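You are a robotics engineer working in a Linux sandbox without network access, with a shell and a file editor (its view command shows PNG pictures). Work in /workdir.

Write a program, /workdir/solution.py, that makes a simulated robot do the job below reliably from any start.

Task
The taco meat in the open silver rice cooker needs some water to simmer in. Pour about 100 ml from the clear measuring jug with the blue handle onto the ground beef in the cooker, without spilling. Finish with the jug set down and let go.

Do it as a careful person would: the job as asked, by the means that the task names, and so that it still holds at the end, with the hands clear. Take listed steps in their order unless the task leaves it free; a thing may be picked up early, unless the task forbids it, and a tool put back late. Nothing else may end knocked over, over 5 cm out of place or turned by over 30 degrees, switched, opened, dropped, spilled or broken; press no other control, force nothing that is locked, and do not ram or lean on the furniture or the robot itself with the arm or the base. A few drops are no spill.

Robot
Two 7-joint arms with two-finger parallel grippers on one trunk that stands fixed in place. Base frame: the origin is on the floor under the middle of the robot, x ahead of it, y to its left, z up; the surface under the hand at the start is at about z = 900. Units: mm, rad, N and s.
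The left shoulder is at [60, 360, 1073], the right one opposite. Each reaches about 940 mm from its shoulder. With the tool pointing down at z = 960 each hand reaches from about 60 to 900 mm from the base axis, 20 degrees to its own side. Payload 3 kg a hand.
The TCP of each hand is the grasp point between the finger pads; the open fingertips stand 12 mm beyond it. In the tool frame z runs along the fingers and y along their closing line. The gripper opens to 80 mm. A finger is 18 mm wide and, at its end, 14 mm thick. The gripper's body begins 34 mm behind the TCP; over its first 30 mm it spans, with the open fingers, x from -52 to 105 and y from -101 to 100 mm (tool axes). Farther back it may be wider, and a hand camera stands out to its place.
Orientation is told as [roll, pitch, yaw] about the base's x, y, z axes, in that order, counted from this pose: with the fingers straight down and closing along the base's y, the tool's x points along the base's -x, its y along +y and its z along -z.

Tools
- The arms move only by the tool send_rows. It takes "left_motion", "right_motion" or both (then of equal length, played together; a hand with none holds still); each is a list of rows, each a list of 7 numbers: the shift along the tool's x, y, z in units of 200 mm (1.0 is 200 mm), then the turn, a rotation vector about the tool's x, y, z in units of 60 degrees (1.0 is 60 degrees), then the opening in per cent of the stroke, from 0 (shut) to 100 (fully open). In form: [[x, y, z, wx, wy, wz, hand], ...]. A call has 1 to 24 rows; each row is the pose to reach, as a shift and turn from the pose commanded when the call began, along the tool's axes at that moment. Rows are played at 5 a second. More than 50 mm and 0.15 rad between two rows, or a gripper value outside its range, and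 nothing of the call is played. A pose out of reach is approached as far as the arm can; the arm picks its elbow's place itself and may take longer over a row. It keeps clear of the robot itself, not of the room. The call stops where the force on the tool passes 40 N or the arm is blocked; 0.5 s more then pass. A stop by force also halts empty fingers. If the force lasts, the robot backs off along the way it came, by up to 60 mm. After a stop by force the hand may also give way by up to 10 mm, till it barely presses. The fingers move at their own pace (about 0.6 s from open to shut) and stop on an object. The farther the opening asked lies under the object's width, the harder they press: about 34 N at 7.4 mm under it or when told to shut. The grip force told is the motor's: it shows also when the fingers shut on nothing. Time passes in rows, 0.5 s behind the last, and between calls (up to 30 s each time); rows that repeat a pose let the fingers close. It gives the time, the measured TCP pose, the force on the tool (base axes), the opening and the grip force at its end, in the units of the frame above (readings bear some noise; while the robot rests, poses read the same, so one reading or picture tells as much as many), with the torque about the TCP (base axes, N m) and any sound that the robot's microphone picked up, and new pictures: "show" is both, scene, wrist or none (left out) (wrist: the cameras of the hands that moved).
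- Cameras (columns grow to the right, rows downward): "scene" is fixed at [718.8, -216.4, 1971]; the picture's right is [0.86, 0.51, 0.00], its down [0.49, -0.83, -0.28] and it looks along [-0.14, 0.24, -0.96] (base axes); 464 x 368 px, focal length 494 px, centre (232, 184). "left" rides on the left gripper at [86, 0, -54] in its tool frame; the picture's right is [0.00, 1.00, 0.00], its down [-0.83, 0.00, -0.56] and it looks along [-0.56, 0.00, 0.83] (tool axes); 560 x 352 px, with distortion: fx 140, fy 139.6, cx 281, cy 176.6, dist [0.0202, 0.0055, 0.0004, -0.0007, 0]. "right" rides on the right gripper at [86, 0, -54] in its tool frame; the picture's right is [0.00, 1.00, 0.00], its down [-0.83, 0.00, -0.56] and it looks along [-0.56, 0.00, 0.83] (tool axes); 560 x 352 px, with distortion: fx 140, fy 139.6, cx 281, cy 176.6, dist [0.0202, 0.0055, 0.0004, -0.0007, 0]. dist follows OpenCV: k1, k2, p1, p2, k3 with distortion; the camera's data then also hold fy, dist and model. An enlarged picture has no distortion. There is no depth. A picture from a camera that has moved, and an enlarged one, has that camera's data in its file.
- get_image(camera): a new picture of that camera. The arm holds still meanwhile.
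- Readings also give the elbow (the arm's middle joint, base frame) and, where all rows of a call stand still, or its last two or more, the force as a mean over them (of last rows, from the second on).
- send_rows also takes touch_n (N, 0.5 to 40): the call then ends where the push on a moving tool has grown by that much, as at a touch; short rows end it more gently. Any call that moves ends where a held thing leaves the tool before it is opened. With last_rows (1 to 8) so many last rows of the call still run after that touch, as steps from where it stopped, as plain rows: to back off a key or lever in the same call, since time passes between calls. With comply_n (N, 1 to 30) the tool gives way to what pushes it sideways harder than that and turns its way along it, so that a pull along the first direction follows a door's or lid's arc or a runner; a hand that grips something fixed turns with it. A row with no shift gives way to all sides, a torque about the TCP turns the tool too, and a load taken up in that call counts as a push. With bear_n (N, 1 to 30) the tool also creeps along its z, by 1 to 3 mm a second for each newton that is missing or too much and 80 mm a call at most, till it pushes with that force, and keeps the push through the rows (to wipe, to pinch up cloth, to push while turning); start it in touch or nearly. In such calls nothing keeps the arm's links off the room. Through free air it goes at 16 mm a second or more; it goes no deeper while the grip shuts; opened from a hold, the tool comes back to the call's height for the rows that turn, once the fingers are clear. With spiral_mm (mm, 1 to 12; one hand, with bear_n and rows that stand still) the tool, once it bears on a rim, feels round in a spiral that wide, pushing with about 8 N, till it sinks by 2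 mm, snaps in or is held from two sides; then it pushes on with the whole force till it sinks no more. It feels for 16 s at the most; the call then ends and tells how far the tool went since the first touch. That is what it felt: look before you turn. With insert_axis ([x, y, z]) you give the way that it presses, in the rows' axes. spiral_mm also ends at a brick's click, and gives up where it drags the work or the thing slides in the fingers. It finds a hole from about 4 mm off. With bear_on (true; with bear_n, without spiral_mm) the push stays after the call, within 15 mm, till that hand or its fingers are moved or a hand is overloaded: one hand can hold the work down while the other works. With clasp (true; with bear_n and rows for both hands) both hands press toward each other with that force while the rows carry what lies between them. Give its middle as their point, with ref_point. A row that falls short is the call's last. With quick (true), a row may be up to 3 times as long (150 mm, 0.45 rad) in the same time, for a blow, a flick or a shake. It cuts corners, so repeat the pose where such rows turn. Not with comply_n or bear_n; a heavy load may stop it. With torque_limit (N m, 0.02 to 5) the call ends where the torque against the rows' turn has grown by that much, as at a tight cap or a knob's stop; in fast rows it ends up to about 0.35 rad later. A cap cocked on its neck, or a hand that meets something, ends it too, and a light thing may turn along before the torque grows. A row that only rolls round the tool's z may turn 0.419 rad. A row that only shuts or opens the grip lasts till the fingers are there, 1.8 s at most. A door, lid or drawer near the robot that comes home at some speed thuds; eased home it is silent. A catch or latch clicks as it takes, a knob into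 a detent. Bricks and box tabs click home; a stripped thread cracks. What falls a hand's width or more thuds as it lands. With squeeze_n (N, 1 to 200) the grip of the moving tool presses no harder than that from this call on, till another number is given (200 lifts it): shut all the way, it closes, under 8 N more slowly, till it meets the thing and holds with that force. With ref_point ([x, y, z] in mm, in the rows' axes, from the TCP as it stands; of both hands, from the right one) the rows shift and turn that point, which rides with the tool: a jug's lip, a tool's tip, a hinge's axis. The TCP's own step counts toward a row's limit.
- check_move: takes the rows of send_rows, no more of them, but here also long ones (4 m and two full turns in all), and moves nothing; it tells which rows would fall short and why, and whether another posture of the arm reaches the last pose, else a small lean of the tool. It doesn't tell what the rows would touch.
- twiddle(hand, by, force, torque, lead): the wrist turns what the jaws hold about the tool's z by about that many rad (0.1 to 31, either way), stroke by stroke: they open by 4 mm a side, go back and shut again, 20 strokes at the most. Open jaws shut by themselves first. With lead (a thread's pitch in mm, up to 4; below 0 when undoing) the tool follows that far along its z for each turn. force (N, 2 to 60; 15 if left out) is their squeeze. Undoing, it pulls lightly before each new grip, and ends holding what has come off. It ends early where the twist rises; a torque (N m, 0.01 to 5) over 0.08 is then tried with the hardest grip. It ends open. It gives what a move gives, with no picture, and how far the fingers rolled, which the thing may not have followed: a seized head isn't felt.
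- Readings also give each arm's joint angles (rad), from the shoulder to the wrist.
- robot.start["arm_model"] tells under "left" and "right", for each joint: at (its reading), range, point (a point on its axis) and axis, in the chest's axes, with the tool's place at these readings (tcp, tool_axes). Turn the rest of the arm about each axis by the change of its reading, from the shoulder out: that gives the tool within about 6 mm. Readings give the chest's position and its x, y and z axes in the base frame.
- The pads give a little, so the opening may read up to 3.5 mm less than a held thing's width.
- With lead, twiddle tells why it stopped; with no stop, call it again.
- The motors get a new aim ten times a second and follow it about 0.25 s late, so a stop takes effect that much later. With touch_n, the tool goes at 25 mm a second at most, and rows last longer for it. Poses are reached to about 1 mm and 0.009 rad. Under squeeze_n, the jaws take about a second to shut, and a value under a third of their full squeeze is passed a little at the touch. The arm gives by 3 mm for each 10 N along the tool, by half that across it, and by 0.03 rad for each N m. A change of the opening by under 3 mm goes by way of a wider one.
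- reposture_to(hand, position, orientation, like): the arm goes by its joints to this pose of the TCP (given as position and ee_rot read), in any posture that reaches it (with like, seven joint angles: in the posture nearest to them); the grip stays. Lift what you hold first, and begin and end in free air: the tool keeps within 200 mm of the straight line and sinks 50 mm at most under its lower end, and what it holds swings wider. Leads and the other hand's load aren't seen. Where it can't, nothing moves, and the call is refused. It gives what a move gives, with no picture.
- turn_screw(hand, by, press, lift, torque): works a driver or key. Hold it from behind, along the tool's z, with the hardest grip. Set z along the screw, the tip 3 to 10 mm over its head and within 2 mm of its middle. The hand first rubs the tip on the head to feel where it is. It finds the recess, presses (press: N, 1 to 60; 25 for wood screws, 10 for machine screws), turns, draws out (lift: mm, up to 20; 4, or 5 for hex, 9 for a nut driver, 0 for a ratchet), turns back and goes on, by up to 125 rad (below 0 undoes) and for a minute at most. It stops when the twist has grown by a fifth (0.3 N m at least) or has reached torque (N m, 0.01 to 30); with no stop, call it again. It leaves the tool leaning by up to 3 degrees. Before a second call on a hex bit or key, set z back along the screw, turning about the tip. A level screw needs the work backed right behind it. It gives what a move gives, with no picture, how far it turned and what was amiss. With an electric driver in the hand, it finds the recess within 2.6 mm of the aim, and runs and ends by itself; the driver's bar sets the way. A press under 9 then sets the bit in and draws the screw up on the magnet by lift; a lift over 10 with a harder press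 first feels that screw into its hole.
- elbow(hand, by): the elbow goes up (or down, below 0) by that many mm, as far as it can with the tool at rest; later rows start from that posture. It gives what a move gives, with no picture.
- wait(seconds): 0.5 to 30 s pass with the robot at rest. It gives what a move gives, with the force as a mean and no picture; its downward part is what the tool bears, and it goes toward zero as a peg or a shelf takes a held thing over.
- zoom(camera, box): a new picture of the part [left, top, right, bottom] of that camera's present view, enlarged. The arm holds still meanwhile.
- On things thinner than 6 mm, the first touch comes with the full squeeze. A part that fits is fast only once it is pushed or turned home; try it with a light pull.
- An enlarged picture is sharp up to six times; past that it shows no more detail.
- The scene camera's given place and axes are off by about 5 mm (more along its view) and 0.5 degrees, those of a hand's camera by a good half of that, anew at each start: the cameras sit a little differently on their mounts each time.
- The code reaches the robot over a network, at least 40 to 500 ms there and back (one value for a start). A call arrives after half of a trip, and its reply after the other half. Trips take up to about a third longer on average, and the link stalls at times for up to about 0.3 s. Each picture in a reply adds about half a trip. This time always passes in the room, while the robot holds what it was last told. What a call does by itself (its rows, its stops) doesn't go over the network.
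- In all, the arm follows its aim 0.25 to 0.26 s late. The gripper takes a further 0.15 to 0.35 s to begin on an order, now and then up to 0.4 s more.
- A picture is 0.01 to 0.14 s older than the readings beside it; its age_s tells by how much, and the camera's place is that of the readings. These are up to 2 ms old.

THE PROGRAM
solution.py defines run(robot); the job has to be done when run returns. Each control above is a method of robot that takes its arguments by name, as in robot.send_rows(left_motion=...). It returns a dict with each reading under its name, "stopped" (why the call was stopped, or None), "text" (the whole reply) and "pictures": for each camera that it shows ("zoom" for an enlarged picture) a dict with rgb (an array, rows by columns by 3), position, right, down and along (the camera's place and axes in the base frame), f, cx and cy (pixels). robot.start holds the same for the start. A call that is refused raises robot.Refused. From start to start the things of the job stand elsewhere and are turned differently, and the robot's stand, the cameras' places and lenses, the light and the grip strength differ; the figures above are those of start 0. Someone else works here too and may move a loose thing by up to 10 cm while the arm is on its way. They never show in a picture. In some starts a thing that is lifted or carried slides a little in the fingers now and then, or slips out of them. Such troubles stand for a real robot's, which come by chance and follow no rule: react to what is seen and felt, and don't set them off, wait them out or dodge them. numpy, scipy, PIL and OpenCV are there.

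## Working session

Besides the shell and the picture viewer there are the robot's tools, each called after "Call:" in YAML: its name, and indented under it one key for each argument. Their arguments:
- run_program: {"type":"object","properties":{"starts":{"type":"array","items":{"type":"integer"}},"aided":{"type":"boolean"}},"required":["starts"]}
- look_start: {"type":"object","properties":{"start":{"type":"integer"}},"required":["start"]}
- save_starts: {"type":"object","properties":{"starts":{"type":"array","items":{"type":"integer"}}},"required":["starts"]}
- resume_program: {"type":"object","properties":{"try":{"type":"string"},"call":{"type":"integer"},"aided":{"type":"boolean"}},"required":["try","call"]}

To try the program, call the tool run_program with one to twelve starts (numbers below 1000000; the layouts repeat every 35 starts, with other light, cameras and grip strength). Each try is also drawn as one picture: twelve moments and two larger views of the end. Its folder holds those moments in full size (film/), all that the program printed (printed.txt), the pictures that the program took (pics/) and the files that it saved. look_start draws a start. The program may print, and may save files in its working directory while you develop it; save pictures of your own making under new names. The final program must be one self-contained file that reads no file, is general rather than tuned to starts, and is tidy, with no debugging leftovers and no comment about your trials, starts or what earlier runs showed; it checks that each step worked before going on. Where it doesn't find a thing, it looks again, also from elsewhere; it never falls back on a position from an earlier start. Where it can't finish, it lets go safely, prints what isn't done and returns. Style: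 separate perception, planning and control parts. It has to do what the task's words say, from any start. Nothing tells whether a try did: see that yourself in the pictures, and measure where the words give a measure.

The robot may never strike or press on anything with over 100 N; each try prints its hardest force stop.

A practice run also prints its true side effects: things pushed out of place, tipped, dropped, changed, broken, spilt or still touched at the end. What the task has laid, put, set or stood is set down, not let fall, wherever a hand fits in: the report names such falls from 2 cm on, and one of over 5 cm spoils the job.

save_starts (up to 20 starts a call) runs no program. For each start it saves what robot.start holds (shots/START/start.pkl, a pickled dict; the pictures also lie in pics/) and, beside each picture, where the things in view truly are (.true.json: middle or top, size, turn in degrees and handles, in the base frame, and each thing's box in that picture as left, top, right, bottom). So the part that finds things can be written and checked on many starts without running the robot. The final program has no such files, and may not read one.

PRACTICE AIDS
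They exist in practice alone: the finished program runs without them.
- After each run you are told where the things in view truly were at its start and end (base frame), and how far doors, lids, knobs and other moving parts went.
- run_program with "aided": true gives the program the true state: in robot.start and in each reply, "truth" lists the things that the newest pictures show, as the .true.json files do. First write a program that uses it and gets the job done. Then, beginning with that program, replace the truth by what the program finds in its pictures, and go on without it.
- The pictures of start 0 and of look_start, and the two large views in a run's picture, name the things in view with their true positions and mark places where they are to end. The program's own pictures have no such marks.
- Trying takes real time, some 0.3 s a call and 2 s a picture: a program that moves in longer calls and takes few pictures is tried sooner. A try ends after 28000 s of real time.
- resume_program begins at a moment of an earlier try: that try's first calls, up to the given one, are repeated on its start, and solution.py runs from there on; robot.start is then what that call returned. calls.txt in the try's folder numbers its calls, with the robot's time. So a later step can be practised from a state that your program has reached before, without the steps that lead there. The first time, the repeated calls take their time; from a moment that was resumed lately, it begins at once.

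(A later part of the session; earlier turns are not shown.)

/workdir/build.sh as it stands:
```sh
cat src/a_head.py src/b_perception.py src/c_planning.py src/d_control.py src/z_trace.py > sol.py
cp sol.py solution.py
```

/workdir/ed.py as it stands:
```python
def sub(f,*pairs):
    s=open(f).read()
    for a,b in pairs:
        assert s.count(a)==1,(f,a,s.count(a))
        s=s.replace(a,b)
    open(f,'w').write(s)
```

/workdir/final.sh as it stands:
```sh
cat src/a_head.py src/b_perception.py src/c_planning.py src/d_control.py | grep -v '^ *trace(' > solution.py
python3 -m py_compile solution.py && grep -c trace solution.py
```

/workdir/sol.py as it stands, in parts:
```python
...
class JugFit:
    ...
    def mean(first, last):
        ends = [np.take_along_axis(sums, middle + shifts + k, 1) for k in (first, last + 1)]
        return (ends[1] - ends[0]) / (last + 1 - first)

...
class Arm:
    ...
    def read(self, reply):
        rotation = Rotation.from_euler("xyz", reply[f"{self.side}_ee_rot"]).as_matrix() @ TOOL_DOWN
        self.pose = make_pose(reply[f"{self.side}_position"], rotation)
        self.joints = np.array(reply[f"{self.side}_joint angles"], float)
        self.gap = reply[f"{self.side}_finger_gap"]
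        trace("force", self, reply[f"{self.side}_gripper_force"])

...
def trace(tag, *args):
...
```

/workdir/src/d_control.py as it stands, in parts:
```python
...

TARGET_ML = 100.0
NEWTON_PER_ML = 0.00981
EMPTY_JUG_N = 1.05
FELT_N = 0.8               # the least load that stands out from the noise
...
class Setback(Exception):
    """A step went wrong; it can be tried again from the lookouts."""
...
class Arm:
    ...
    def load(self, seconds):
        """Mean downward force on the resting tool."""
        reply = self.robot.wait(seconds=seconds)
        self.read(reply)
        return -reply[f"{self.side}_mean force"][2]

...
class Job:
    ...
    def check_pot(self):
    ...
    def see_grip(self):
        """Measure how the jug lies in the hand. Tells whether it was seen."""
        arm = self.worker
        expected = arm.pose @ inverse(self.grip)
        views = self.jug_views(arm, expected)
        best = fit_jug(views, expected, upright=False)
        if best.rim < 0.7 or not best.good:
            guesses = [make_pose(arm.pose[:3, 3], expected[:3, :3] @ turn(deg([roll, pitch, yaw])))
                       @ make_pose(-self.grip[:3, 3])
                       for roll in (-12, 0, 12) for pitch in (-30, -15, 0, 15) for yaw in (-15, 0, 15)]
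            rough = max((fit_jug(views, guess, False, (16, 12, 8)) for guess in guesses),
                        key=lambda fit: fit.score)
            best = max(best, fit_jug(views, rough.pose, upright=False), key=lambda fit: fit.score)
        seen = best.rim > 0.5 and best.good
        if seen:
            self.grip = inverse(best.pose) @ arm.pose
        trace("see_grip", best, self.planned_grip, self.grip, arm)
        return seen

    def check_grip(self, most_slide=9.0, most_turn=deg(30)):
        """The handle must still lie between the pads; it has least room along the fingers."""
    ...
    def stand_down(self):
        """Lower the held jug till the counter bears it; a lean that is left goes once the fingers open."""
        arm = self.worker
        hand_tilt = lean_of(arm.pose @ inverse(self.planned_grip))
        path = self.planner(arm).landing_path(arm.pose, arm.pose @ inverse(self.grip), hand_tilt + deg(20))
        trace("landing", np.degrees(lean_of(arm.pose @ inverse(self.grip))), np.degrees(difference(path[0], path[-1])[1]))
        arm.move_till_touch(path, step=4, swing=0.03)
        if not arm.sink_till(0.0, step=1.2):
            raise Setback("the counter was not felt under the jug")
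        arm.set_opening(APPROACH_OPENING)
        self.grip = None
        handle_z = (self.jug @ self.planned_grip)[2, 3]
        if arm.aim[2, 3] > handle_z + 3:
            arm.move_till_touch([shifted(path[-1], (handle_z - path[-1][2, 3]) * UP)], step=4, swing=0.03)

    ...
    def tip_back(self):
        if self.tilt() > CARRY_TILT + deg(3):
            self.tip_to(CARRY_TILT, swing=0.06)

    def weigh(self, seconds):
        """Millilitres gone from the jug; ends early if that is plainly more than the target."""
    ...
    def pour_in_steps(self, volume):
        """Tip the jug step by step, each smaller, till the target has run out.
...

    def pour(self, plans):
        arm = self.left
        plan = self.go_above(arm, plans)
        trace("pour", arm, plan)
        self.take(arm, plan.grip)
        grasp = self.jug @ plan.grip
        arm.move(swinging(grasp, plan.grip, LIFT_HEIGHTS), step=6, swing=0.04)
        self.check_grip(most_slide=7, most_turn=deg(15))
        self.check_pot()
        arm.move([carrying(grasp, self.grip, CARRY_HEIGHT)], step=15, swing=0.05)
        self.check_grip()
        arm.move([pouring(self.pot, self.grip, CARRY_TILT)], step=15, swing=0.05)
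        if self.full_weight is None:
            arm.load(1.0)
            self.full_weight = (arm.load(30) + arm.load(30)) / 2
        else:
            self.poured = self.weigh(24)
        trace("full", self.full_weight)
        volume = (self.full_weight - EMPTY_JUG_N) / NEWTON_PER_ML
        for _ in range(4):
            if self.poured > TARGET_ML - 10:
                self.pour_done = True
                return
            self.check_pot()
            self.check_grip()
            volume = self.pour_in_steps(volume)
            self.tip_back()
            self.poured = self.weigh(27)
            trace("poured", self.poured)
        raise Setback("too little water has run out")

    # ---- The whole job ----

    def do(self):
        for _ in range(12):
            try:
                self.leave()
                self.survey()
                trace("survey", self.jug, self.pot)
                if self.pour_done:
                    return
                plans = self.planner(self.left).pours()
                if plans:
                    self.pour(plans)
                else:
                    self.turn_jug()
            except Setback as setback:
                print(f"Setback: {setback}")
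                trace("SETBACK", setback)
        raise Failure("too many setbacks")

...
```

Call:
run_program:
  starts: [70,71,72,73,74,75,77,78,80,81,82,85]
  aided: true

```text
start 70: the program ran to its end; ended at 370 s after 156 calls; force stops 0; side effects: none; picture: runs/030_start70/film.png
truly, at the start (base frame, mm): measuring jug middle [491.0, 127.0, 973.0], turned 70.0 degrees; inner pot middle [775.0, 18.0, 998.0], turned -124.0 degrees; lid release button middle [685.0, 80.0, 1028.0], slid to -0.0 (shut 0.0, open 4.0); rice cooker lid middle [885.0, -57.0, 1166.0], turned to 91.0 degrees (shut 0.0, open 91.0); rice cooker middle [780.0, 14.0, 982.0], turned -124.0 degrees
truly, at the end (base frame, mm): measuring jug middle [499.0, 90.0, 973.0], turned 117.0 degrees; inner pot middle [775.0, 18.0, 998.0], turned -124.0 degrees
truly, parts that move: lid release button slides from 0 (shut) to 4 (open) mm: -0 at the start, -0 to -0 on the way, -0 at the end; rice cooker lid turns from 0 (shut) to 91 (open) degrees: 91 at the start, 91 to 91 on the way, 91 at the end; orange air fryer heat dial turns from 0 (shut) to 240 (open) degrees: 0 at the start, 0 to 0 on the way, 0 at the end; orange air fryer timer dial turns from 0 (shut) to 240 (open) degrees: 0 at the start, 0 to 0 on the way, 0 at the end; cook button slides from 0 (shut) to 2 (open) mm: -0 at the start, -0 to -0 on the way, -0 at the end; warm button slides from 0 (shut) to 2 (open) mm: -0 at the start, -0 to -0 on the way, -0 at the end
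Done: about 104 ml poured by weight; the jug stands on the counter.

start 71: the program ran to its end; ended at 395 s after 154 calls; force stops 0; side effects: none; picture: runs/030_start71/film.png
truly, at the start (base frame, mm): measuring jug middle [432.0, -196.0, 973.0], turned -107.0 degrees; inner pot middle [825.0, 18.0, 998.0], turned -124.0 degrees; black air fryer plug middle [590.0, -588.0, 1062.0], turned -180.0 degrees; lid release button middle [735.0, 80.0, 1028.0], slid to -0.0 (shut 0.0, open 4.0)
truly, at the end (base frame, mm): measuring jug middle [493.0, 27.0, 973.0], turned 162.0 degrees; inner pot middle [825.0, 18.0, 998.0], turned -124.0 degrees
truly, parts that move: lid release button slides from 0 (shut) to 4 (open) mm: -0 at the start, -0 to -0 on the way, -0 at the end; cook button slides from 0 (shut) to 2 (open) mm: -0 at the start, -0 to -0 on the way, -0 at the end; warm button slides from 0 (shut) to 2 (open) mm: -0 at the start, -0 to -0 on the way, -0 at the end; orange air fryer timer dial turns from 0 (shut) to 240 (open) degrees: 0 at the start, 0 to 0 on the way, 0 at the end; orange air fryer heat dial turns from 0 (shut) to 240 (open) degrees: 0 at the start, 0 to 0 on the way, 0 at the end; rice cooker lid turns from 0 (shut) to 91 (open) degrees: 91 at the start, 91 to 91 on the way, 91 at the end
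Done: about 100 ml poured by weight; the jug stands on the counter.

start 72: the program ran to its end; ended at 293 s after 121 calls; force stops 0; side effects: none; picture: runs/030_start72/film.png
truly, at the start (base frame, mm): measuring jug middle [465.0, 47.0, 973.0], turned -161.0 degrees; inner pot middle [775.0, 18.0, 998.0], turned -125.0 degrees; lid release button middle [685.0, 80.0, 1028.0], slid to -0.0 (shut 0.0, open 4.0)
truly, at the end (base frame, mm): measuring jug middle [463.0, 46.0, 973.0], turned -162.0 degrees; inner pot middle [775.0, 18.0, 998.0], turned -125.0 degrees
truly, parts that move: lid release button slides from 0 (shut) to 4 (open) mm: -0 at the start, -0 to -0 on the way, -0 at the end; cook button slides from 0 (shut) to 2 (open) mm: -0 at the start, -0 to -0 on the way, -0 at the end; warm button slides from 0 (shut) to 2 (open) mm: -0 at the start, -0 to -0 on the way, -0 at the end; orange air fryer timer dial turns from 0 (shut) to 240 (open) degrees: 0 at the start, 0 to 0 on the way, 0 at the end; orange air fryer heat dial turns from 0 (shut) to 240 (open) degrees: 0 at the start, 0 to 0 on the way, 0 at the end; rice cooker lid turns from 0 (shut) to 91 (open) degrees: 91 at the start, 91 to 91 on the way, 91 at the end
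Done: about 103 ml poured by weight; the jug stands on the counter.

start 73: the program ran to its end; ended at 342 s after 154 calls; force stops 0; side effects: none; picture: runs/030_start73/film.png
truly, at the start (base frame, mm): measuring jug middle [530.0, -71.0, 973.0], turned -10.0 degrees; inner pot middle [825.0, -32.0, 998.0], turned -125.0 degrees; lid release button middle [735.0, 30.0, 1028.0], slid to -0.0 (shut 0.0, open 4.0)
truly, at the end (base frame, mm): measuring jug middle [493.0, -8.0, 973.0], turned 118.0 degrees; inner pot middle [825.0, -32.0, 998.0], turned -125.0 degrees
truly, parts that move: lid release button slides from 0 (shut) to 4 (open) mm: -0 at the start, -0 to -0 on the way, -0 at the end; rice cooker lid turns from 0 (shut) to 91 (open) degrees: 91 at the start, 91 to 91 on the way, 91 at the end; orange air fryer timer dial turns from 0 (shut) to 240 (open) degrees: 0 at the start, 0 to 0 on the way, 0 at the end; cook button slides from 0 (shut) to 2 (open) mm: -0 at the start, -0 to -0 on the way, -0 at the end; orange air fryer heat dial turns from 0 (shut) to 240 (open) degrees: 0 at the start, 0 to 0 on the way, 0 at the end; warm button slides from 0 (shut) to 2 (open) mm: -0 at the start, -0 to -0 on the way, -0 at the end
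Done: about 102 ml poured by weight; the jug stands on the counter.

start 74: the program ran to its end; ended at 387 s after 156 calls; force stops 0; side effects: none; picture: runs/030_start74/film.png
truly, at the start (base frame, mm): measuring jug middle [464.0, -6.0, 973.0], turned -82.0 degrees; inner pot middle [825.0, 18.0, 998.0], turned -124.0 degrees
truly, at the end (base frame, mm): measuring jug middle [488.0, 52.0, 973.0], turned 176.0 degrees; inner pot middle [825.0, 18.0, 998.0], turned -124.0 degrees
truly, parts that move: lid release button slides from 0 (shut) to 4 (open) mm: -0 at the start, -0 to -0 on the way, -0 at the end; cook button slides from 0 (shut) to 2 (open) mm: -0 at the start, -0 to -0 on the way, -0 at the end; warm button slides from 0 (shut) to 2 (open) mm: -0 at the start, -0 to -0 on the way, -0 at the end; orange air fryer timer dial turns from 0 (shut) to 240 (open) degrees: 0 at the start, 0 to 0 on the way, 0 at the end; orange air fryer heat dial turns from 0 (shut) to 240 (open) degrees: 0 at the start, 0 to 0 on the way, 0 at the end; rice cooker lid turns from 0 (shut) to 91 (open) degrees: 91 at the start, 91 to 91 on the way, 91 at the end
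Done: about 93 ml poured by weight; the jug stands on the counter.

start 75: the program ran to its end; ended at 351 s after 151 calls; force stops 0; side effects: none; picture: runs/030_start75/film.png
truly, at the start (base frame, mm): measuring jug middle [484.0, -99.0, 973.0], turned 43.0 degrees; inner pot middle [825.0, 18.0, 998.0], turned -125.0 degrees; lid release button middle [735.0, 80.0, 1028.0], slid to -0.0 (shut 0.0, open 4.0)
truly, at the end (base frame, mm): measuring jug middle [487.0, -14.0, 973.0], turned 118.0 degrees; inner pot middle [825.0, 18.0, 998.0], turned -125.0 degrees
truly, parts that move: lid release button slides from 0 (shut) to 4 (open) mm: -0 at the start, -0 to -0 on the way, -0 at the end; rice cooker lid turns from 0 (shut) to 91 (open) degrees: 91 at the start, 91 to 91 on the way, 91 at the end; cook button slides from 0 (shut) to 2 (open) mm: -0 at the start, -0 to -0 on the way, -0 at the end; warm button slides from 0 (shut) to 2 (open) mm: -0 at the start, -0 to -0 on the way, -0 at the end; orange air fryer timer dial turns from 0 (shut) to 240 (open) degrees: 0 at the start, 0 to 0 on the way, 0 at the end; orange air fryer heat dial turns from 0 (shut) to 240 (open) degrees: 0 at the start, 0 to 0 on the way, 0 at the end
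Done: about 104 ml poured by weight; the jug stands on the counter.

start 77: the program ran to its end; ended at 336 s after 148 calls; force stops 0; side effects: none; picture: runs/030_start77/film.png
truly, at the start (base frame, mm): measuring jug middle [556.0, -137.0, 973.0], turned -168.0 degrees; inner pot middle [875.0, -32.0, 998.0], turned -125.0 degrees; black air fryer plug middle [640.0, -638.0, 1062.0], turned 180.0 degrees
truly, at the end (base frame, mm): measuring jug middle [514.0, -46.0, 973.0], turned 141.0 degrees; inner pot middle [875.0, -32.0, 998.0], turned -125.0 degrees
truly, parts that move: lid release button slides from 0 (shut) to 4 (open) mm: -0 at the start, -0 to -0 on the way, -0 at the end; cook button slides from 0 (shut) to 2 (open) mm: -0 at the start, -0 to -0 on the way, -0 at the end; warm button slides from 0 (shut) to 2 (open) mm: -0 at the start, -0 to -0 on the way, -0 at the end; orange air fryer timer dial turns from 0 (shut) to 240 (open) degrees: 0 at the start, 0 to 0 on the way, 0 at the end; orange air fryer heat dial turns from 0 (shut) to 240 (open) degrees: 0 at the start, 0 to 0 on the way, 0 at the end; rice cooker lid turns from 0 (shut) to 91 (open) degrees: 91 at the start, 91 to 91 on the way, 91 at the end
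Done: about 101 ml poured by weight; the jug stands on the counter.

start 78: the program ran to its end; ended at 348 s after 159 calls; force stops 0; side effects: none; picture: runs/030_start78/film.png
truly, at the start (base frame, mm): measuring jug middle [374.0, 25.0, 973.0], turned -167.0 degrees; inner pot middle [775.0, 68.0, 998.0], turned -124.0 degrees; lid release button middle [685.0, 130.0, 1028.0], slid to -0.0 (shut 0.0, open 4.0)
truly, at the end (base frame, mm): measuring jug middle [450.0, 48.0, 973.0], turned 172.0 degrees; inner pot middle [775.0, 68.0, 998.0], turned -124.0 degrees; black air fryer plug middle [540.0, -538.0, 1062.0], turned -180.0 degrees
truly, parts that move: lid release button slides from 0 (shut) to 4 (open) mm: -0 at the start, -0 to -0 on the way, -0 at the end; cook button slides from 0 (shut) to 2 (open) mm: -0 at the start, -0 to -0 on the way, -0 at the end; warm button slides from 0 (shut) to 2 (open) mm: -0 at the start, -0 to -0 on the way, -0 at the end; orange air fryer timer dial turns from 0 (shut) to 240 (open) degrees: 0 at the start, 0 to 0 on the way, 0 at the end; orange air fryer heat dial turns from 0 (shut) to 240 (open) degrees: 0 at the start, 0 to 0 on the way, 0 at the end; rice cooker lid turns from 0 (shut) to 91 (open) degrees: 91 at the start, 91 to 91 on the way, 91 at the end
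Done: about 106 ml poured by weight; the jug stands on the counter.

start 80: the program ran to its end; ended at 336 s after 156 calls; force stops 0; side effects: none; picture: runs/030_start80/film.png
truly, at the start (base frame, mm): measuring jug middle [375.0, -18.0, 973.0], turned 64.0 degrees; inner pot middle [775.0, 18.0, 998.0], turned -125.0 degrees; rice cooker lid middle [885.0, -58.0, 1166.0], turned to 91.0 degrees (shut 0.0, open 91.0); black air fryer heat dial middle [911.0, -368.0, 1149.0], turned to 0.0 degrees (shut 0.0, open 240.0); cooking spoon middle [655.0, -315.0, 915.0], turned 68.0 degrees; lid release button middle [685.0, 80.0, 1028.0], slid to -0.0 (shut 0.0, open 4.0); black air fryer plug middle [540.0, -588.0, 1062.0], turned 180.0 degrees
truly, at the end (base frame, mm): measuring jug middle [489.0, -1.0, 973.0], turned 118.0 degrees; inner pot middle [775.0, 18.0, 998.0], turned -125.0 degrees
truly, parts that move: rice cooker lid turns from 0 (shut) to 91 (open) degrees: 91 at the start, 91 to 91 on the way, 91 at the end; black air fryer heat dial turns from 0 (shut) to 240 (open) degrees: 0 at the start, 0 to 0 on the way, 0 at the end; lid release button slides from 0 (shut) to 4 (open) mm: -0 at the start, -0 to -0 on the way, -0 at the end; cook button slides from 0 (shut) to 2 (open) mm: -0 at the start, -0 to -0 on the way, -0 at the end; orange air fryer timer dial turns from 0 (shut) to 240 (open) degrees: 0 at the start, 0 to 0 on the way, 0 at the end; warm button slides from 0 (shut) to 2 (open) mm: -0 at the start, -0 to -0 on the way, -0 at the end; orange air fryer heat dial turns from 0 (shut) to 240 (open) degrees: 0 at the start, 0 to 0 on the way, 0 at the end
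Done: about 97 ml poured by weight; the jug stands on the counter.

start 81: the program ran to its end; ended at 457 s after 172 calls; force stops 0; side effects: none; picture: runs/030_start81/film.png
truly, at the start (base frame, mm): measuring jug middle [451.0, 94.0, 973.0], turned -84.0 degrees; inner pot middle [825.0, 18.0, 998.0], turned -124.0 degrees; orange air fryer heat dial middle [924.0, 258.0, 1167.0], turned to 0.0 degrees (shut 0.0, open 240.0)
truly, at the end (base frame, mm): measuring jug middle [499.0, 86.0, 973.0], turned -173.0 degrees; inner pot middle [825.0, 18.0, 998.0], turned -124.0 degrees
truly, parts that move: orange air fryer heat dial turns from 0 (shut) to 240 (open) degrees: 0 at the start, 0 to 0 on the way, 0 at the end; lid release button slides from 0 (shut) to 4 (open) mm: -0 at the start, -0 to -0 on the way, -0 at the end; cook button slides from 0 (shut) to 2 (open) mm: -0 at the start, -0 to -0 on the way, -0 at the end; warm button slides from 0 (shut) to 2 (open) mm: -0 at the start, -0 to -0 on the way, -0 at the end; orange air fryer timer dial turns from 0 (shut) to 240 (open) degrees: 0 at the start, 0 to 0 on the way, 0 at the end; rice cooker lid turns from 0 (shut) to 91 (open) degrees: 91 at the start, 91 to 91 on the way, 91 at the end
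Done: about 108 ml poured by weight; the jug stands on the counter.

start 82: the program ran to its end; ended at 353 s after 152 calls; force stops 0; side effects: none; picture: runs/030_start82/film.png
truly, at the start (base frame, mm): measuring jug middle [381.0, 190.0, 973.0], turned 46.0 degrees; inner pot middle [775.0, 18.0, 998.0], turned -125.0 degrees; rice cooker lid middle [885.0, -58.0, 1166.0], turned to 91.0 degrees (shut 0.0, open 91.0); lid release button middle [685.0, 80.0, 1028.0], slid to -0.0 (shut 0.0, open 4.0); black air fryer heat dial middle [911.0, -368.0, 1149.0], turned to 0.0 degrees (shut 0.0, open 240.0); orange air fryer heat dial middle [874.0, 258.0, 1167.0], turned to 0.0 degrees (shut 0.0, open 240.0); cooking spoon middle [655.0, -315.0, 915.0], turned 68.0 degrees
truly, at the end (base frame, mm): measuring jug middle [479.0, 95.0, 973.0], turned 115.0 degrees; inner pot middle [775.0, 18.0, 998.0], turned -125.0 degrees
truly, parts that move: rice cooker lid turns from 0 (shut) to 91 (open) degrees: 91 at the start, 91 to 91 on the way, 91 at the end; lid release button slides from 0 (shut) to 4 (open) mm: -0 at the start, -0 to -0 on the way, -0 at the end; black air fryer heat dial turns from 0 (shut) to 240 (open) degrees: 0 at the start, 0 to 0 on the way, 0 at the end; orange air fryer heat dial turns from 0 (shut) to 240 (open) degrees: 0 at the start, 0 to 0 on the way, 0 at the end; orange air fryer timer dial turns from 0 (shut) to 240 (open) degrees: 0 at the start, 0 to 0 on the way, 0 at the end; cook button slides from 0 (shut) to 2 (open) mm: -0 at the start, -0 to -0 on the way, -0 at the end; warm button slides from 0 (shut) to 2 (open) mm: -0 at the start, -0 to -0 on the way, -0 at the end
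Done: about 106 ml poured by weight; the jug stands on the counter.

start 85: the program ran to its end; ended at 331 s after 145 calls; force stops 0; side effects: none; picture: runs/030_start85/film.png
truly, at the start (base frame, mm): measuring jug middle [358.0, -341.0, 973.0], turned -70.0 degrees; inner pot middle [775.0, -32.0, 998.0], turned -124.0 degrees; black air fryer plug middle [540.0, -638.0, 1062.0], turned -180.0 degrees; lid release button middle [685.0, 30.0, 1028.0], slid to -0.0 (shut 0.0, open 4.0)
truly, at the end (base frame, mm): measuring jug middle [491.0, 13.0, 973.0], turned 180.0 degrees; inner pot middle [775.0, -32.0, 998.0], turned -124.0 degrees
truly, parts that move: lid release button slides from 0 (shut) to 4 (open) mm: -0 at the start, -0 to -0 on the way, -0 at the end; cook button slides from 0 (shut) to 2 (open) mm: -0 at the start, -0 to -0 on the way, -0 at the end; warm button slides from 0 (shut) to 2 (open) mm: -0 at the start, -0 to -0 on the way, -0 at the end; orange air fryer timer dial turns from 0 (shut) to 240 (open) degrees: 0 at the start, 0 to 0 on the way, 0 at the end; orange air fryer heat dial turns from 0 (shut) to 240 (open) degrees: 0 at the start, 0 to 0 on the way, 0 at the end; rice cooker lid turns from 0 (shut) to 91 (open) degrees: 91 at the start, 91 to 91 on the way, 91 at the end
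Done: about 106 ml poured by weight; the jug stands on the counter.
```

```bash
cd /workdir && python3 rep.py 030 | sed 's/rim0\.[0-9]*//g' | sed 's/G([^)]*) \(t[0-9]\)/\1/g'; grep -c STOP runs/030_*/trace.txt | tr '\n' ' '; grep -E "weigh|tilt|poured" runs/030_start81/trace.txt | cut -c1-100; grep -h see_grip runs/030_*/trace.txt | sed 's/.* rim //' | awk '{print $1}' | sort -n | head -8 | tr '\n' ' '; echo; grep -h see_grip runs/030_*/trace.txt | sed 's/.* hd //' | awk '{print $1}' | sort -n | head -8 | tr '\n' ' '; echo;  grep -h check_jug runs/030_*/trace.txt | sed 's/.* rim //' | awk '{print $1}' | sort -n | head -8 | tr '\n' ' '; echo; grep -h check_jug runs/030_*/trace.txt | sed 's/.* hd //' | awk '{print $1}' | sort -n | head -8 | tr '\n' ' '
```

```text
70 turn-l49 gap11.8/40N POUR gap18.7/40N gap11.9/40N G(77 3 132|-1 -1 -0) G(73 1 128|-1 -1 -0) W4.52 t62.0 t63.9 t64.9 t65.4 => 104.20 G(72 -0 131|-1 1 -0) G(73 1 126|-2 -1 2) G(77 3 132|-2 -2 1)
71 turn-r-88 gap11.9/35N POUR gap12.2/35N G(73 3 132|-1 -2 -0) W4.52 t62.0 t64.5 t65.7 t66.2 => 100.41
72 POUR gap12.0/43N G(69 3 128|-0 -1 0) W4.52 t62.2 t64.6 t65.7 t66.1 => 103.13
73 turn-r130 gap11.9/35N POUR gap12.1/35N G(73 2 133|0 -1 0) W4.50 t60.7 t63.2 t64.4 t65.2 => 101.77
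74 turn-l-99 gap11.9/27N POUR gap12.1/28N G(73 2 133|-1 -1 -0) W4.53 t60.8 t63.0 t64.7 t65.0 => 92.88
75 turn-r76 gap12.0/28N POUR gap12.2/29N G(74 3 132|-2 -1 0) W4.54 t62.2 t64.0 t65.1 t65.5 => 103.69 G(73 4 132|-6 -1 6)
77 turn-r-42 gap12.0/24N POUR gap13.9/25N gap11.9/25N G(65 3 131|-1 -1 -0) G(67 3 130|-3 -1 4) W4.53 t61.5 t63.4 t64.3 => 101.26 G(72 2 128|-9 -3 12)
78 turn-l-13 gap11.7/43N POUR gap12.0/43N G(73 3 132|-0 -1 1) G(73 1 129|-0 -3 -1) W4.51 t61.9 t63.5 t64.4 t65.1 => 106.30 G(69 -1 132|-9 1 5) G(74 2 132|-9 -0 7)
80 turn-l56 gap11.6/37N POUR gap14.1/37N gap12.1/37N G(70 3 134|-1 -1 -0) W4.56 t61.7 t63.7 t64.7 t65.2 => 96.95 G(71 2 133|-9 -1 -2)
81 turn-l-81 gap11.7/36N POUR gap12.0/37N G(74 6 136|0 -2 3) W4.53 t61.9 t61.9 t64.0 t65.0 => 107.54 G(74 4 135|-8 -1 9)
82 turn-l74 gap12.1/27N POUR gap14.0/27N gap12.2/26N G(69 3 132|-0 -1 0) W4.50 t60.7 t63.1 t64.6 t65.3 => 105.62
85 turn-r-110 gap12.0/35N POUR gap12.3/35N G(74 3 134|-1 -1 1) W4.51 t61.6 t63.8 t65.0 t65.8 => 105.79 G(64 -2 133|-2 3 1)
runs/030_start70/trace.txt:0 runs/030_start71/trace.txt:1 runs/030_start72/trace.txt:0 runs/030_start73/trace.txt:0 runs/030_start74/trace.txt:0 runs/030_start75/trace.txt:0 runs/030_start77/trace.txt:0 runs/030_start78/trace.txt:1 runs/030_start80/trace.txt:0 runs/030_start81/trace.txt:0 runs/030_start82/trace.txt:0 runs/030_start85/trace.txt:0 #5 t3.9 survey h[455.9  13.9 988. ] ypr[-84.3  -0.   -0. ] [ 824.72   16.67 1059.  ]  TRUE h[459.0, 
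#9 t11.2 check_jug h[454.9  19.6 988. ] ypr[-84.4   0.   -0. ] rim 1.00 hd 0.81 5.83 0.00  TRUE h[45
#13 t20.3 check_jug h[454.9  18.  988. ] ypr[-84.6   0.   -0. ] rim 0.90 hd 0.81 1.59 0.00  TRUE h[4
#44 t85.2 survey h[420.2  89.7 988. ] ypr[-165.4   -0.     0. ] [ 825.09   16.71 1059.  ]  TRUE h[42
#48 t92.3 check_jug h[421.2  88.1 988. ] ypr[-165.1   -0.     0. ] rim 1.00 hd 0.76 1.51 0.00  TRUE 
#52 t102.6 check_jug h[421.5  90.  988. ] ypr[-165.1   -0.     0. ] rim 0.92 hd 1.00 2.05 0.00  TRUE
#58 t115.3 see_grip h[ 402.3   95.9 1057. ] ypr[-161.1  -27.   -14. ] rim 0.97 hd 0.88 G [ 74.13   5
#64 t122.8 see_grip h[ 403.4   96.  1236.6] ypr[-161.5  -27.   -14. ] rim 0.97 hd 0.67 G [ 74.31   4
#74 t197.1 see_grip h[ 777.4  194.4 1234.2] ypr[121.5 -26.3 -14.7] rim 0.95 hd 0.67 G [ 73.18   4.23
#78 t205.8 see_grip h[ 772.8  152.9 1244. ] ypr[134.9 -55.9 -32.4] rim 0.66 hd 0.81 G [ 74.31   4.08
#78 t205.8 tilt 62.28 61.95 60.00 354.23 
#80 t216.7 weigh [28.03 19.88] 
#85 t237.0 weigh [29.05 30.07 38.23 50.46 47.4 ] 
#89 t238.4 see_grip h[ 770.1  149.7 1245. ] ypr[130.1 -59.  -24.1] rim 0.65 hd 0.76 G [ 73.97   4.64
#89 t238.4 tilt 63.92 61.99 79.52 340.12 
#91 t249.2 weigh [47.4  40.27] 
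#96 t269.3 weigh [37.21 47.4  43.32 47.4  48.42] 
#100 t270.8 see_grip h[ 770.3  148.2 1248.9] ypr[131.4 -60.7 -25.4] rim 0.63 hd 0.76 G [ 73.9    4.5
#100 t270.8 tilt 63.90 64.08 82.38 343.23 
#102 t281.8 weigh [76.96 98.37] 
#107 t301.9 weigh [82.06 88.18 84.1  89.19 75.94] 
#111 t303.2 see_grip h[ 770.3  146.4 1248.3] ypr[131.4 -62.  -25.6] rim 0.62 hd 0.76 G [ 73.97   3.8
#111 t303.2 tilt 64.96 65.00 101.95 341.93 
#113 t314.0 weigh [100.41  98.37] 
#118 t334.1 weigh [ 93.27 109.58 103.47 108.56 108.56] 
#128 t373.9 weigh [116.72 110.6  115.7   98.37  96.33 103.47 105.5  111.62 109.58] 
#128 t373.9 poured 107.54 
#134 t384.3 see_grip h[ 401.4   93.  1251.4] ypr[-170.6  -30.5   -3.2] rim 0.99 hd 0.89 G [ 74.11   
#138 t389.9 see_grip h[ 402.8   92.5 1111.3] ypr[-169.7  -29.6   -3.9] rim 0.97 hd 0.87 G [ 73.66   
#142 t398.1 see_grip h[ 422.1   86.7 1004.5] ypr[-172.6   -1.     8.7] rim 0.95 hd 0.84 G [ 73.52   
#172 t454.4 survey h[421.8  71.5 988. ] ypr[-172.6   -0.     0. ] [ 824.93   16.7  1059.  ]  TRUE h[
0.56 0.56 0.56 0.56 0.59 0.59 0.59 0.59 
0.59 0.59 0.59 0.62 0.65 0.66 0.66 0.67 
0.67 0.82 0.85 0.87 0.87 0.90 0.90 0.92 
0.54 0.54 0.62 0.62 0.63 0.65 0.66 0.69 
```

```bash
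cd /workdir && for s in 71 78; do grep -B3 -A2 STOP runs/030_start$s/trace.txt | cut -c1-200; echo; done; grep see_grip runs/030_start85/trace.txt | cut -c1-240 | tail -4;  grep see_grip runs/030_start70/trace.txt | cut -c1-240
```

```text
#15 t24.3 shut right p[ 419.6 -240.6 1029.6] q[ 0.15 -0.48  0.16  2.66  0.09  0.96 -1.02] gap 11.9/35N 
#19 t36.4 landing 0.56 0.56 
#20 t37.8 feel right p[ 454.1   41.5 1037.3] q[ 0.1   0.09  0.71  2.08 -0.08  0.98  1.13] gap 11.9/35N 
   STOP 23 stopped in row 2 (right hand): the force on the tool changed by as much as was asked; the commanded pose now lies on the row's line, as far along as the tool got
#24 t45.4 feel right p[ 454.9   40.6 1033.5] q[ 0.1   0.1   0.7   2.07 -0.08  0.99  1.13] gap 39.2/0N 
#33 t59.4 survey h[425.2  56.5 988. ] ypr[163.4   0.    0. ] [ 821.47   20.15 1059.  ]  TRUE h[425.0, 54.0, 988.0] yaw 163.0 tilt 0 z [900.0, 1045.0]

#13 t14.9 check_jug h[300.5   9.3 988. ] ypr[-167.3    0.    -0. ] rim 0.87 hd 0.80 1.00 0.00  TRUE h[300.0, 9.0, 988.0] yaw -167.0 tilt 0 z [900.0, 1045.0]
#15 t20.3 shut left p[ 327.7   15.7 1029.8] q[ 0.17 -0.38  0.72  2.48  0.3   0.97 -2.24] gap 11.7/43N 
#19 t28.9 landing 0.23 0.23 
   STOP 20 stopped in row 3 (left hand): the force on the tool changed by as much as was asked; the commanded pose now lies on the row's line, as far along as the tool got
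#20 t30.3 feel left p[ 406.2   71.2 1040.9] q[ 0.1  -0.3   0.58  2.43  0.2   0.98 -2.59] gap 11.7/43N 
#22 t32.7 feel left p[ 406.2   71.2 1040.9] q[ 0.1  -0.3   0.58  2.43  0.2   0.98 -2.59] gap 11.7/43N 

#100 t231.0 see_grip h[ 725.2  100.  1246.9] ypr[134.6 -60.4 -33.8] rim 0.59 hd 0.70 G [ 72.72   1.8  133.62] inhand ypr [-1.76 -0.62  1.69] gap 12.20  TRUE h[725.0, 99.0, 1247.0] yaw 134.0 tilt 66 z [1057.0, 1293.0]
#122 t299.4 see_grip h[ 395.7   30.2 1247.5] ypr[-179.1  -27.1  -11.7] rim 0.96 hd 0.73 G [ 73.76   2.87 134.  ] inhand ypr [-2.8  -0.73  3.05] gap 12.20  TRUE h[395.0, 28.0, 1248.0] yaw -179.0 tilt 30 z [1088.0, 1313.0]
#126 t302.4 see_grip h[ 396.1   30.4 1106.5] ypr[-178.8  -27.4  -11.9] rim 0.97 hd 0.74 G [ 73.49   3.06 133.86] inhand ypr [-2.51 -0.67  3.31] gap 12.20  TRUE h[396.0, 29.0, 1108.0] yaw -179.0 tilt 30 z [947.0, 1173.0]
#130 t308.0 see_grip h[405.6  15.7 997.3] ypr[179.2   3.2   1.1] rim 1.00 hd 0.66 G [ 63.55  -1.83 133.1 ] inhand ypr [-1.6   3.28  1.28] gap 12.20  TRUE h[411.0, 18.0, 1000.0] yaw 178.0 tilt 3 z [906.0, 1060.0]
#50 t81.9 see_grip h[ 472.5  174.  1058.5] ypr[121.7 -27.1 -16. ] rim 1.00 hd 0.67 G [ 77.45   3.21 132.37] inhand ypr [-0.89 -1.28 -0.28] gap 11.80  TRUE h[469.0, 175.0, 1058.0] yaw 122.0 tilt 31 z [896.0, 1125.0]
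#56 t86.9 see_grip h[ 469.3  173.5 1240.1] ypr[121.8 -24.9 -16. ] rim 1.00 hd 0.59 G [ 73.01   0.84 128.4 ] inhand ypr [-0.57 -0.58 -0.46] gap 11.80  TRUE h[470.0, 175.0, 1236.0] yaw 121.0 tilt 30 z [1076.0, 1303.0]
#65 t155.6 see_grip h[ 738.9  195.6 1232.3] ypr[119.7 -26.2 -15.7] rim 1.00 hd 0.59 G [ 73.18   1.23 127.13] inhand ypr [-0.71 -1.12 -0.03] gap 11.80  TRUE h[739.0, 197.0, 1227.0] yaw 119.0 tilt 30 z [1066.0, 1294.0]
#69 t161.9 see_grip h[ 731.6  161.2 1237.4] ypr[131.9 -56.2 -31.6] rim 0.67 hd 0.79 G [ 78.36   4.42 133.7 ] inhand ypr [-0.96 -1.04  0.52] gap 11.80  TRUE h[727.0, 161.0, 1240.0] yaw 131.0 tilt 62 z [1049.0, 1291.0]
#80 t190.9 see_grip h[ 727.1  152.7 1243.9] ypr[134.  -58.2 -33.2] rim 0.62 hd 0.77 G [ 78.75   4.51 133.89] inhand ypr [-0.97 -0.95  0.77] gap 11.80  TRUE h[722.0, 152.0, 1247.0] yaw 133.0 tilt 64 z [1057.0, 1296.0]
#91 t219.8 see_grip h[ 726.8  151.7 1244.7] ypr[134.5 -59.1 -33.8] rim 0.62 hd 0.82 G [ 78.78   4.66 134.24] inhand ypr [-1.22 -0.84  0.92] gap 11.80  TRUE h[722.0, 151.0, 1248.0] yaw 134.0 tilt 65 z [1058.0, 1296.0]
#102 t248.6 see_grip h[ 727.7  149.7 1245. ] ypr[134.6 -59.9 -33.8] rim 0.62 hd 0.84 G [ 78.76   4.97 133.93] inhand ypr [-1.29 -0.84  1.23] gap 11.80  TRUE h[723.0, 149.0, 1248.0] yaw 134.0 tilt 65 z [1058.0, 1295.0]
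#124 t319.8 see_grip h[ 468.3  175.6 1249.9] ypr[120.7 -24.6 -15.5] rim 1.00 hd 0.68 G [ 71.97  -0.38 131.11] inhand ypr [-0.83  1.29 -0.06] gap 11.80  TRUE h[469.0, 175.0, 1249.0] yaw 120.0 tilt 30 z [1088.0, 1315.0]
#128 t323.7 see_grip h[ 467.4  172.8 1110.1] ypr[120.1 -28.3 -13.8] rim 1.00 hd 0.59 G [ 72.6    0.76 125.54] inhand ypr [-2.47 -1.15  1.51] gap 11.80  TRUE h[468.0, 175.0, 1102.0] yaw 121.0 tilt 31 z [939.0, 1168.0]
#132 t330.4 see_grip h[470.8 154.8 992.5] ypr[117.1  -1.8   1.2] rim 1.00 hd 0.68 G [ 76.88   3.2  132.47] inhand ypr [-2.11 -1.55  1.37] gap 11.80  TRUE h[468.0, 156.0, 992.0] yaw 117.0 tilt 2 z [899.0, 1051.0]
```

```bash
cd /workdir && cat > /tmp/tj.py <<'EOF'
import glob,re,numpy as np
num=lambda s:[float(x) for x in re.findall(r'-?\d+\.?\d*(?:e-?\d+)?',s)]
first=[];later=[];err=[]
for d in sorted(glob.glob('runs/02[689]_start*')+glob.glob('runs/030_start*')):
    L=open(d+'/trace.txt').read().splitlines();k=0;E=[];row=[]
    for l in L:
        w=l.split()
        if len(w)<3: continue
        if w[2]=='see_grip': true=num(l.split('tilt')[1])[0]
        if w[2]=='tilt':
            a,b=float(w[3]),float(w[4]);(later if k else first).append((round(b-a,2),d[5:]));k+=1;E.append(b-true);row.append(f'{b:.1f}')
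        if w[2]=='weigh' and k:
            v=num(l.split('weigh')[1])
            if len(v)==5: row[-1]+=f':{np.mean(v):.0f}'
    err.append(np.mean(E))
    if d[5:8]=='030': print(d[5:],*row)
print(sorted(first)[:5],sorted(first)[-5:]);print(sorted(later)[:8],sorted(later)[-8:],len(later));print(np.round(sorted(err),1))
EOF
python3 /tmp/tj.py
```

```text
030_start70 62.0:36 63.9:76 64.9:88 65.5:102
030_start71 62.0:15 64.5:65 65.8:97 66.2:96
030_start72 62.2:22 64.6:73 65.7:94 66.2:105
030_start73 60.7:16 63.2:70 64.5:90 65.2:101
030_start74 60.8:10 63.1:65 64.7:96 65.1:96
030_start75 62.3:33 64.0:72 65.1:93 65.5:105
030_start77 61.5:43 63.5:77 64.3:102
030_start78 62.0:46 63.6:84 64.4:91 65.1:109
030_start80 61.8:35 63.7:57 64.7:92 65.2:108
030_start81 62.0:39 62.0:45 64.1:84 65.0:105
030_start82 60.8:12 63.1:60 64.7:88 65.3:109
030_start85 61.6:24 63.9:63 65.0:90 65.9:108
[(-2.9, '028_start94'), (-2.25, '026_start33'), (-2.25, '028_start59'), (-1.94, '029_start24'), (-1.88, '028_start63')] [(-0.21, '028_start24'), (-0.2, '026_start18'), (-0.07, '030_start72'), (-0.01, '026_start24'), (0.04, '030_start75')]
[(-3.49, '026_start24'), (-1.93, '030_start81'), (-0.61, '028_start63'), (-0.38, '030_start75'), (-0.37, '028_start53'), (-0.37, '030_start74'), (-0.35, '026_start14'), (-0.34, '026_start32')] [(0.14, '030_start73'), (0.15, '030_start74'), (0.16, '026_start29'), (0.18, '026_start29'), (0.18, '030_start81'), (0.2, '028_start94'), (0.23, '030_start78'), (0.31, '026_start25')] 114
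[-0.9 -0.8 -0.7 -0.7 -0.6 -0.5 -0.5 -0.4 -0.3 -0.2 -0.2 -0.2 -0.2 -0.2
 -0.2 -0.1 -0.1 -0.1 -0.1 -0.1 -0.1 -0.  -0.  -0.  -0.  -0.  -0.  -0.
  0.   0.   0.   0.   0.1  0.1  0.1  0.1  0.2  0.2  0.2  0.4  0.4]
```

```bash
cd /workdir && cat > _e.py <<'EOF'
from ed import sub
sub('src/d_control.py',
('''        handle_z = (self.jug @ self.planned_grip)[2, 3]
        if arm.aim[2, 3] > handle_z + 3:
''','''        if arm.load(1.0) > FELT_N:    # the handle rests on the lower finger
            handle_z = (self.jug @ self.planned_grip)[2, 3]
'''),
('seen = best.rim > 0.5 and best.good','seen = best.rim > 0.4 and best.good'),
('''    def pour(self, plans):
        arm = self.left
''','''    def pour(self, plans):
        """Take the jug from the side, carry it over the pot, and pour what is still missing."""
        arm = self.left
'''),
('''        volume = (self.full_weight - EMPTY_JUG_N) / NEWTON_PER_ML
        for _ in range(4):
            if self.poured > TARGET_ML - 10:
                self.pour_done = True
                return
            self.check_pot()
            self.check_grip()
            volume = self.pour_in_steps(volume)
            self.tip_back()
            self.poured = self.weigh(27)
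            trace("poured", self.poured)
        raise Setback("too little water has run out")
''','''        volume = (self.full_weight - EMPTY_JUG_N) / NEWTON_PER_ML
        for _ in range(4):
            if self.poured < LEAST_ML:
                self.check_pot()
                self.check_grip()
                volume = self.pour_in_steps(volume)
                self.tip_back()
                self.poured = self.weigh(27)
                trace("poured", self.poured)
        if self.poured < LEAST_ML:
            raise Setback("too little water has run out")
        self.pour_done = True
'''),
('''TARGET_ML = 100.0
''','''TARGET_ML = 100.0
LEAST_ML = 90.0            # with less than this in the pot, more is poured
'''),
('''    def do(self):
''','''    def do(self):
        """Each round starts from the lookouts and does the next step that the scene calls for."""
'''))
EOF
python3 _e.py && rm _e.py && sh build.sh && sh final.sh; python3 -m pyflakes solution.py; wc solution.py; awk 'length>120' solution.py; sed -n 1,45p solution.py; sed -n '/^# Control/,/^class Cameras/p' solution.py
```

```text
0
 1193  6374 52994 solution.py
"""Pour about 100 ml from the measuring jug onto the beef in the rice cooker.

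The jug and the pot are found in the pictures. If the handle points the wrong way, the jug
is first turned, just clear of the counter. The left hand then takes the handle from the side,
weighs the jug, tips it over the pot until it is lighter by 100 g, and stands it down again.

Units are mm, rad, N and s. A pose is a 4 x 4 matrix in the base frame.
"""
from contextlib import suppress
from dataclasses import dataclass, replace
from functools import cached_property

import cv2
import numpy as np
from scipy.spatial.transform import Rotation

# ======================================================================================
# Geometry, and the shapes of the things
# ======================================================================================

UP = np.array([0.0, 0.0, 1.0])
COUNTER_Z = 900.0

# The jug's frame: origin in the middle of its foot, x toward the handle, z up.
JUG_HEIGHT = 145.0
JUG_RIM_RADIUS = 58.7
JUG_FOOT_RADIUS = 50.5
JUG_LIP_RADIUS = 62.0      # where the water runs over
JUG_HANDLE = np.array([(62, 133), (83, 133), (94.3, 128.3), (99, 117), (97, 58),
                       (94.3, 49.5), (88, 44), (60, 36.4)], float)
JUG_HANDLE_RADIUS = 5.5
JUG_MIDDLE = np.array([25.0, 0.0, 85.0])
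JUG_HOLD = np.array([72.0, 0.0, 133.0])    # middle of the handle's straight top bar

POT_RADIUS = 94.0
POT_RIM_Z = COUNTER_Z + 159.0
BEEF_Z = POT_RIM_Z - 35.0
COOKER_RADIUS = 116.0
COOKER_TOP_Z = POT_RIM_Z + 3.0


def deg(angle):
    return np.radians(angle)


# Control
# ======================================================================================

TARGET_ML = 100.0
LEAST_ML = 90.0            # with less than this in the pot, more is poured
NEWTON_PER_ML = 0.00981
EMPTY_JUG_N = 1.05
FELT_N = 0.8               # the least load that stands out from the noise
STEEPEST_TILT = deg(88)
APPROACH_OPENING = 48      # per cent
EMPTY_GAP = 6.0            # the widest gaps of shut fingers: on nothing,
BAR_GAP = 12.8             # on the handle's straight bar,
BEND_GAP = 16.0            # on its bend,
RIM_GAP = 22.0             # and with one finger on the jug's rim
LOOKOUT_XS = (420, 340, 500, 420)
TOOL_DOWN = np.diag([-1.0, 1.0, -1.0])


class Setback(Exception):
    """A step went wrong; it can be tried again from the lookouts."""


class Failure(Exception):
    """The job can't be finished."""


class Arm:
    """One arm: its readings, and moves that raise Setback unless they arrive."""

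    def __init__(self, robot, side):
        self.robot = robot
        self.side = side
        self.kinematics = Kinematics(robot.start, side)
        self.read(robot.start)
        self.aim = self.pose
        self.opening = 100

    def read(self, reply):
        rotation = Rotation.from_euler("xyz", reply[f"{self.side}_ee_rot"]).as_matrix() @ TOOL_DOWN
        self.pose = make_pose(reply[f"{self.side}_position"], rotation)
        self.joints = np.array(reply[f"{self.side}_joint angles"], float)
        self.gap = reply[f"{self.side}_finger_gap"]

    def confirm(self, reply, goal):
        self.read(reply)
        distance, angle = difference(self.pose, goal)
        arrived = not reply["stopped"] and distance < 7 and angle < 0.06
        self.aim = goal if arrived else self.pose
        if not arrived:
            raise Setback(f"the {self.side} arm: {reply['stopped'] or 'a move fell short'}")

    def play(self, poses, **options):
        for first in range(0, len(poses), 24):
            batch = poses[first:first + 24]
            steps = [inverse(self.aim) @ pose for pose in batch]
            rows = [np.r_[step[:3, 3] / 200, turn_vector(step[:3, :3]) / deg(60), self.opening].tolist()
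                    for step in steps]
            self.confirm(self.robot.send_rows(**{f"{self.side}_motion": rows}, **options), batch[-1])

    def move(self, goals, step=35.0, swing=0.1, **options):
        """Go straight from goal to goal, by at most step and swing a row."""
        poses = []
        for start, end in zip([self.aim] + goals, goals):
            distance, angle = difference(start, end)
            poses += line(start, end, int(max(distance / step, angle / swing)) + 1)
        self.play(poses, **options)

    def move_till_touch(self, goals, **pace):
        """Like move, but meeting something only ends it."""
        with suppress(Setback):
            self.move(goals, touch_n=10, **pace)

    def reposture(self, goal, joints):
        angles = Rotation.from_matrix(goal[:3, :3] @ TOOL_DOWN).as_euler("xyz")
        self.confirm(self.robot.reposture_to(hand=self.side, position=goal[:3, 3].tolist(),
                                             orientation=angles.tolist(), like=joints.tolist()), goal)

    def go_to_lookout(self, x=LOOKOUT_XS[0]):
        goal = lookout(self.side, x)
        if difference(self.aim, goal)[0] > 5:
            try:
                self.reposture(goal, self.kinematics.upright(goal))
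            except self.robot.Refused:
                self.move([goal], touch_n=10)

    def set_opening(self, opening):
        self.opening = opening
        self.play([self.aim] * 3)

    def load(self, seconds):
        """Mean downward force on the resting tool."""
        reply = self.robot.wait(seconds=seconds)
        self.read(reply)
        return -reply[f"{self.side}_mean force"][2]

    def sink_till(self, load, step):
        """Go down in steps till the tool bears less than a load. Tells whether it came to that."""
        for _ in range(int(40 / step)):
            if self.load(1.0) < load:
                return True
            self.move([shifted(self.aim, -step * UP)])
        return False

    def is_empty(self):
        return self.load(1.5) < FELT_N and self.gap < EMPTY_GAP

    def balls(self):
        centres, radii = self.kinematics.balls(self.joints[None])
        return centres[0], radii
class Cameras:
python3.13: No module named pyflakes
```

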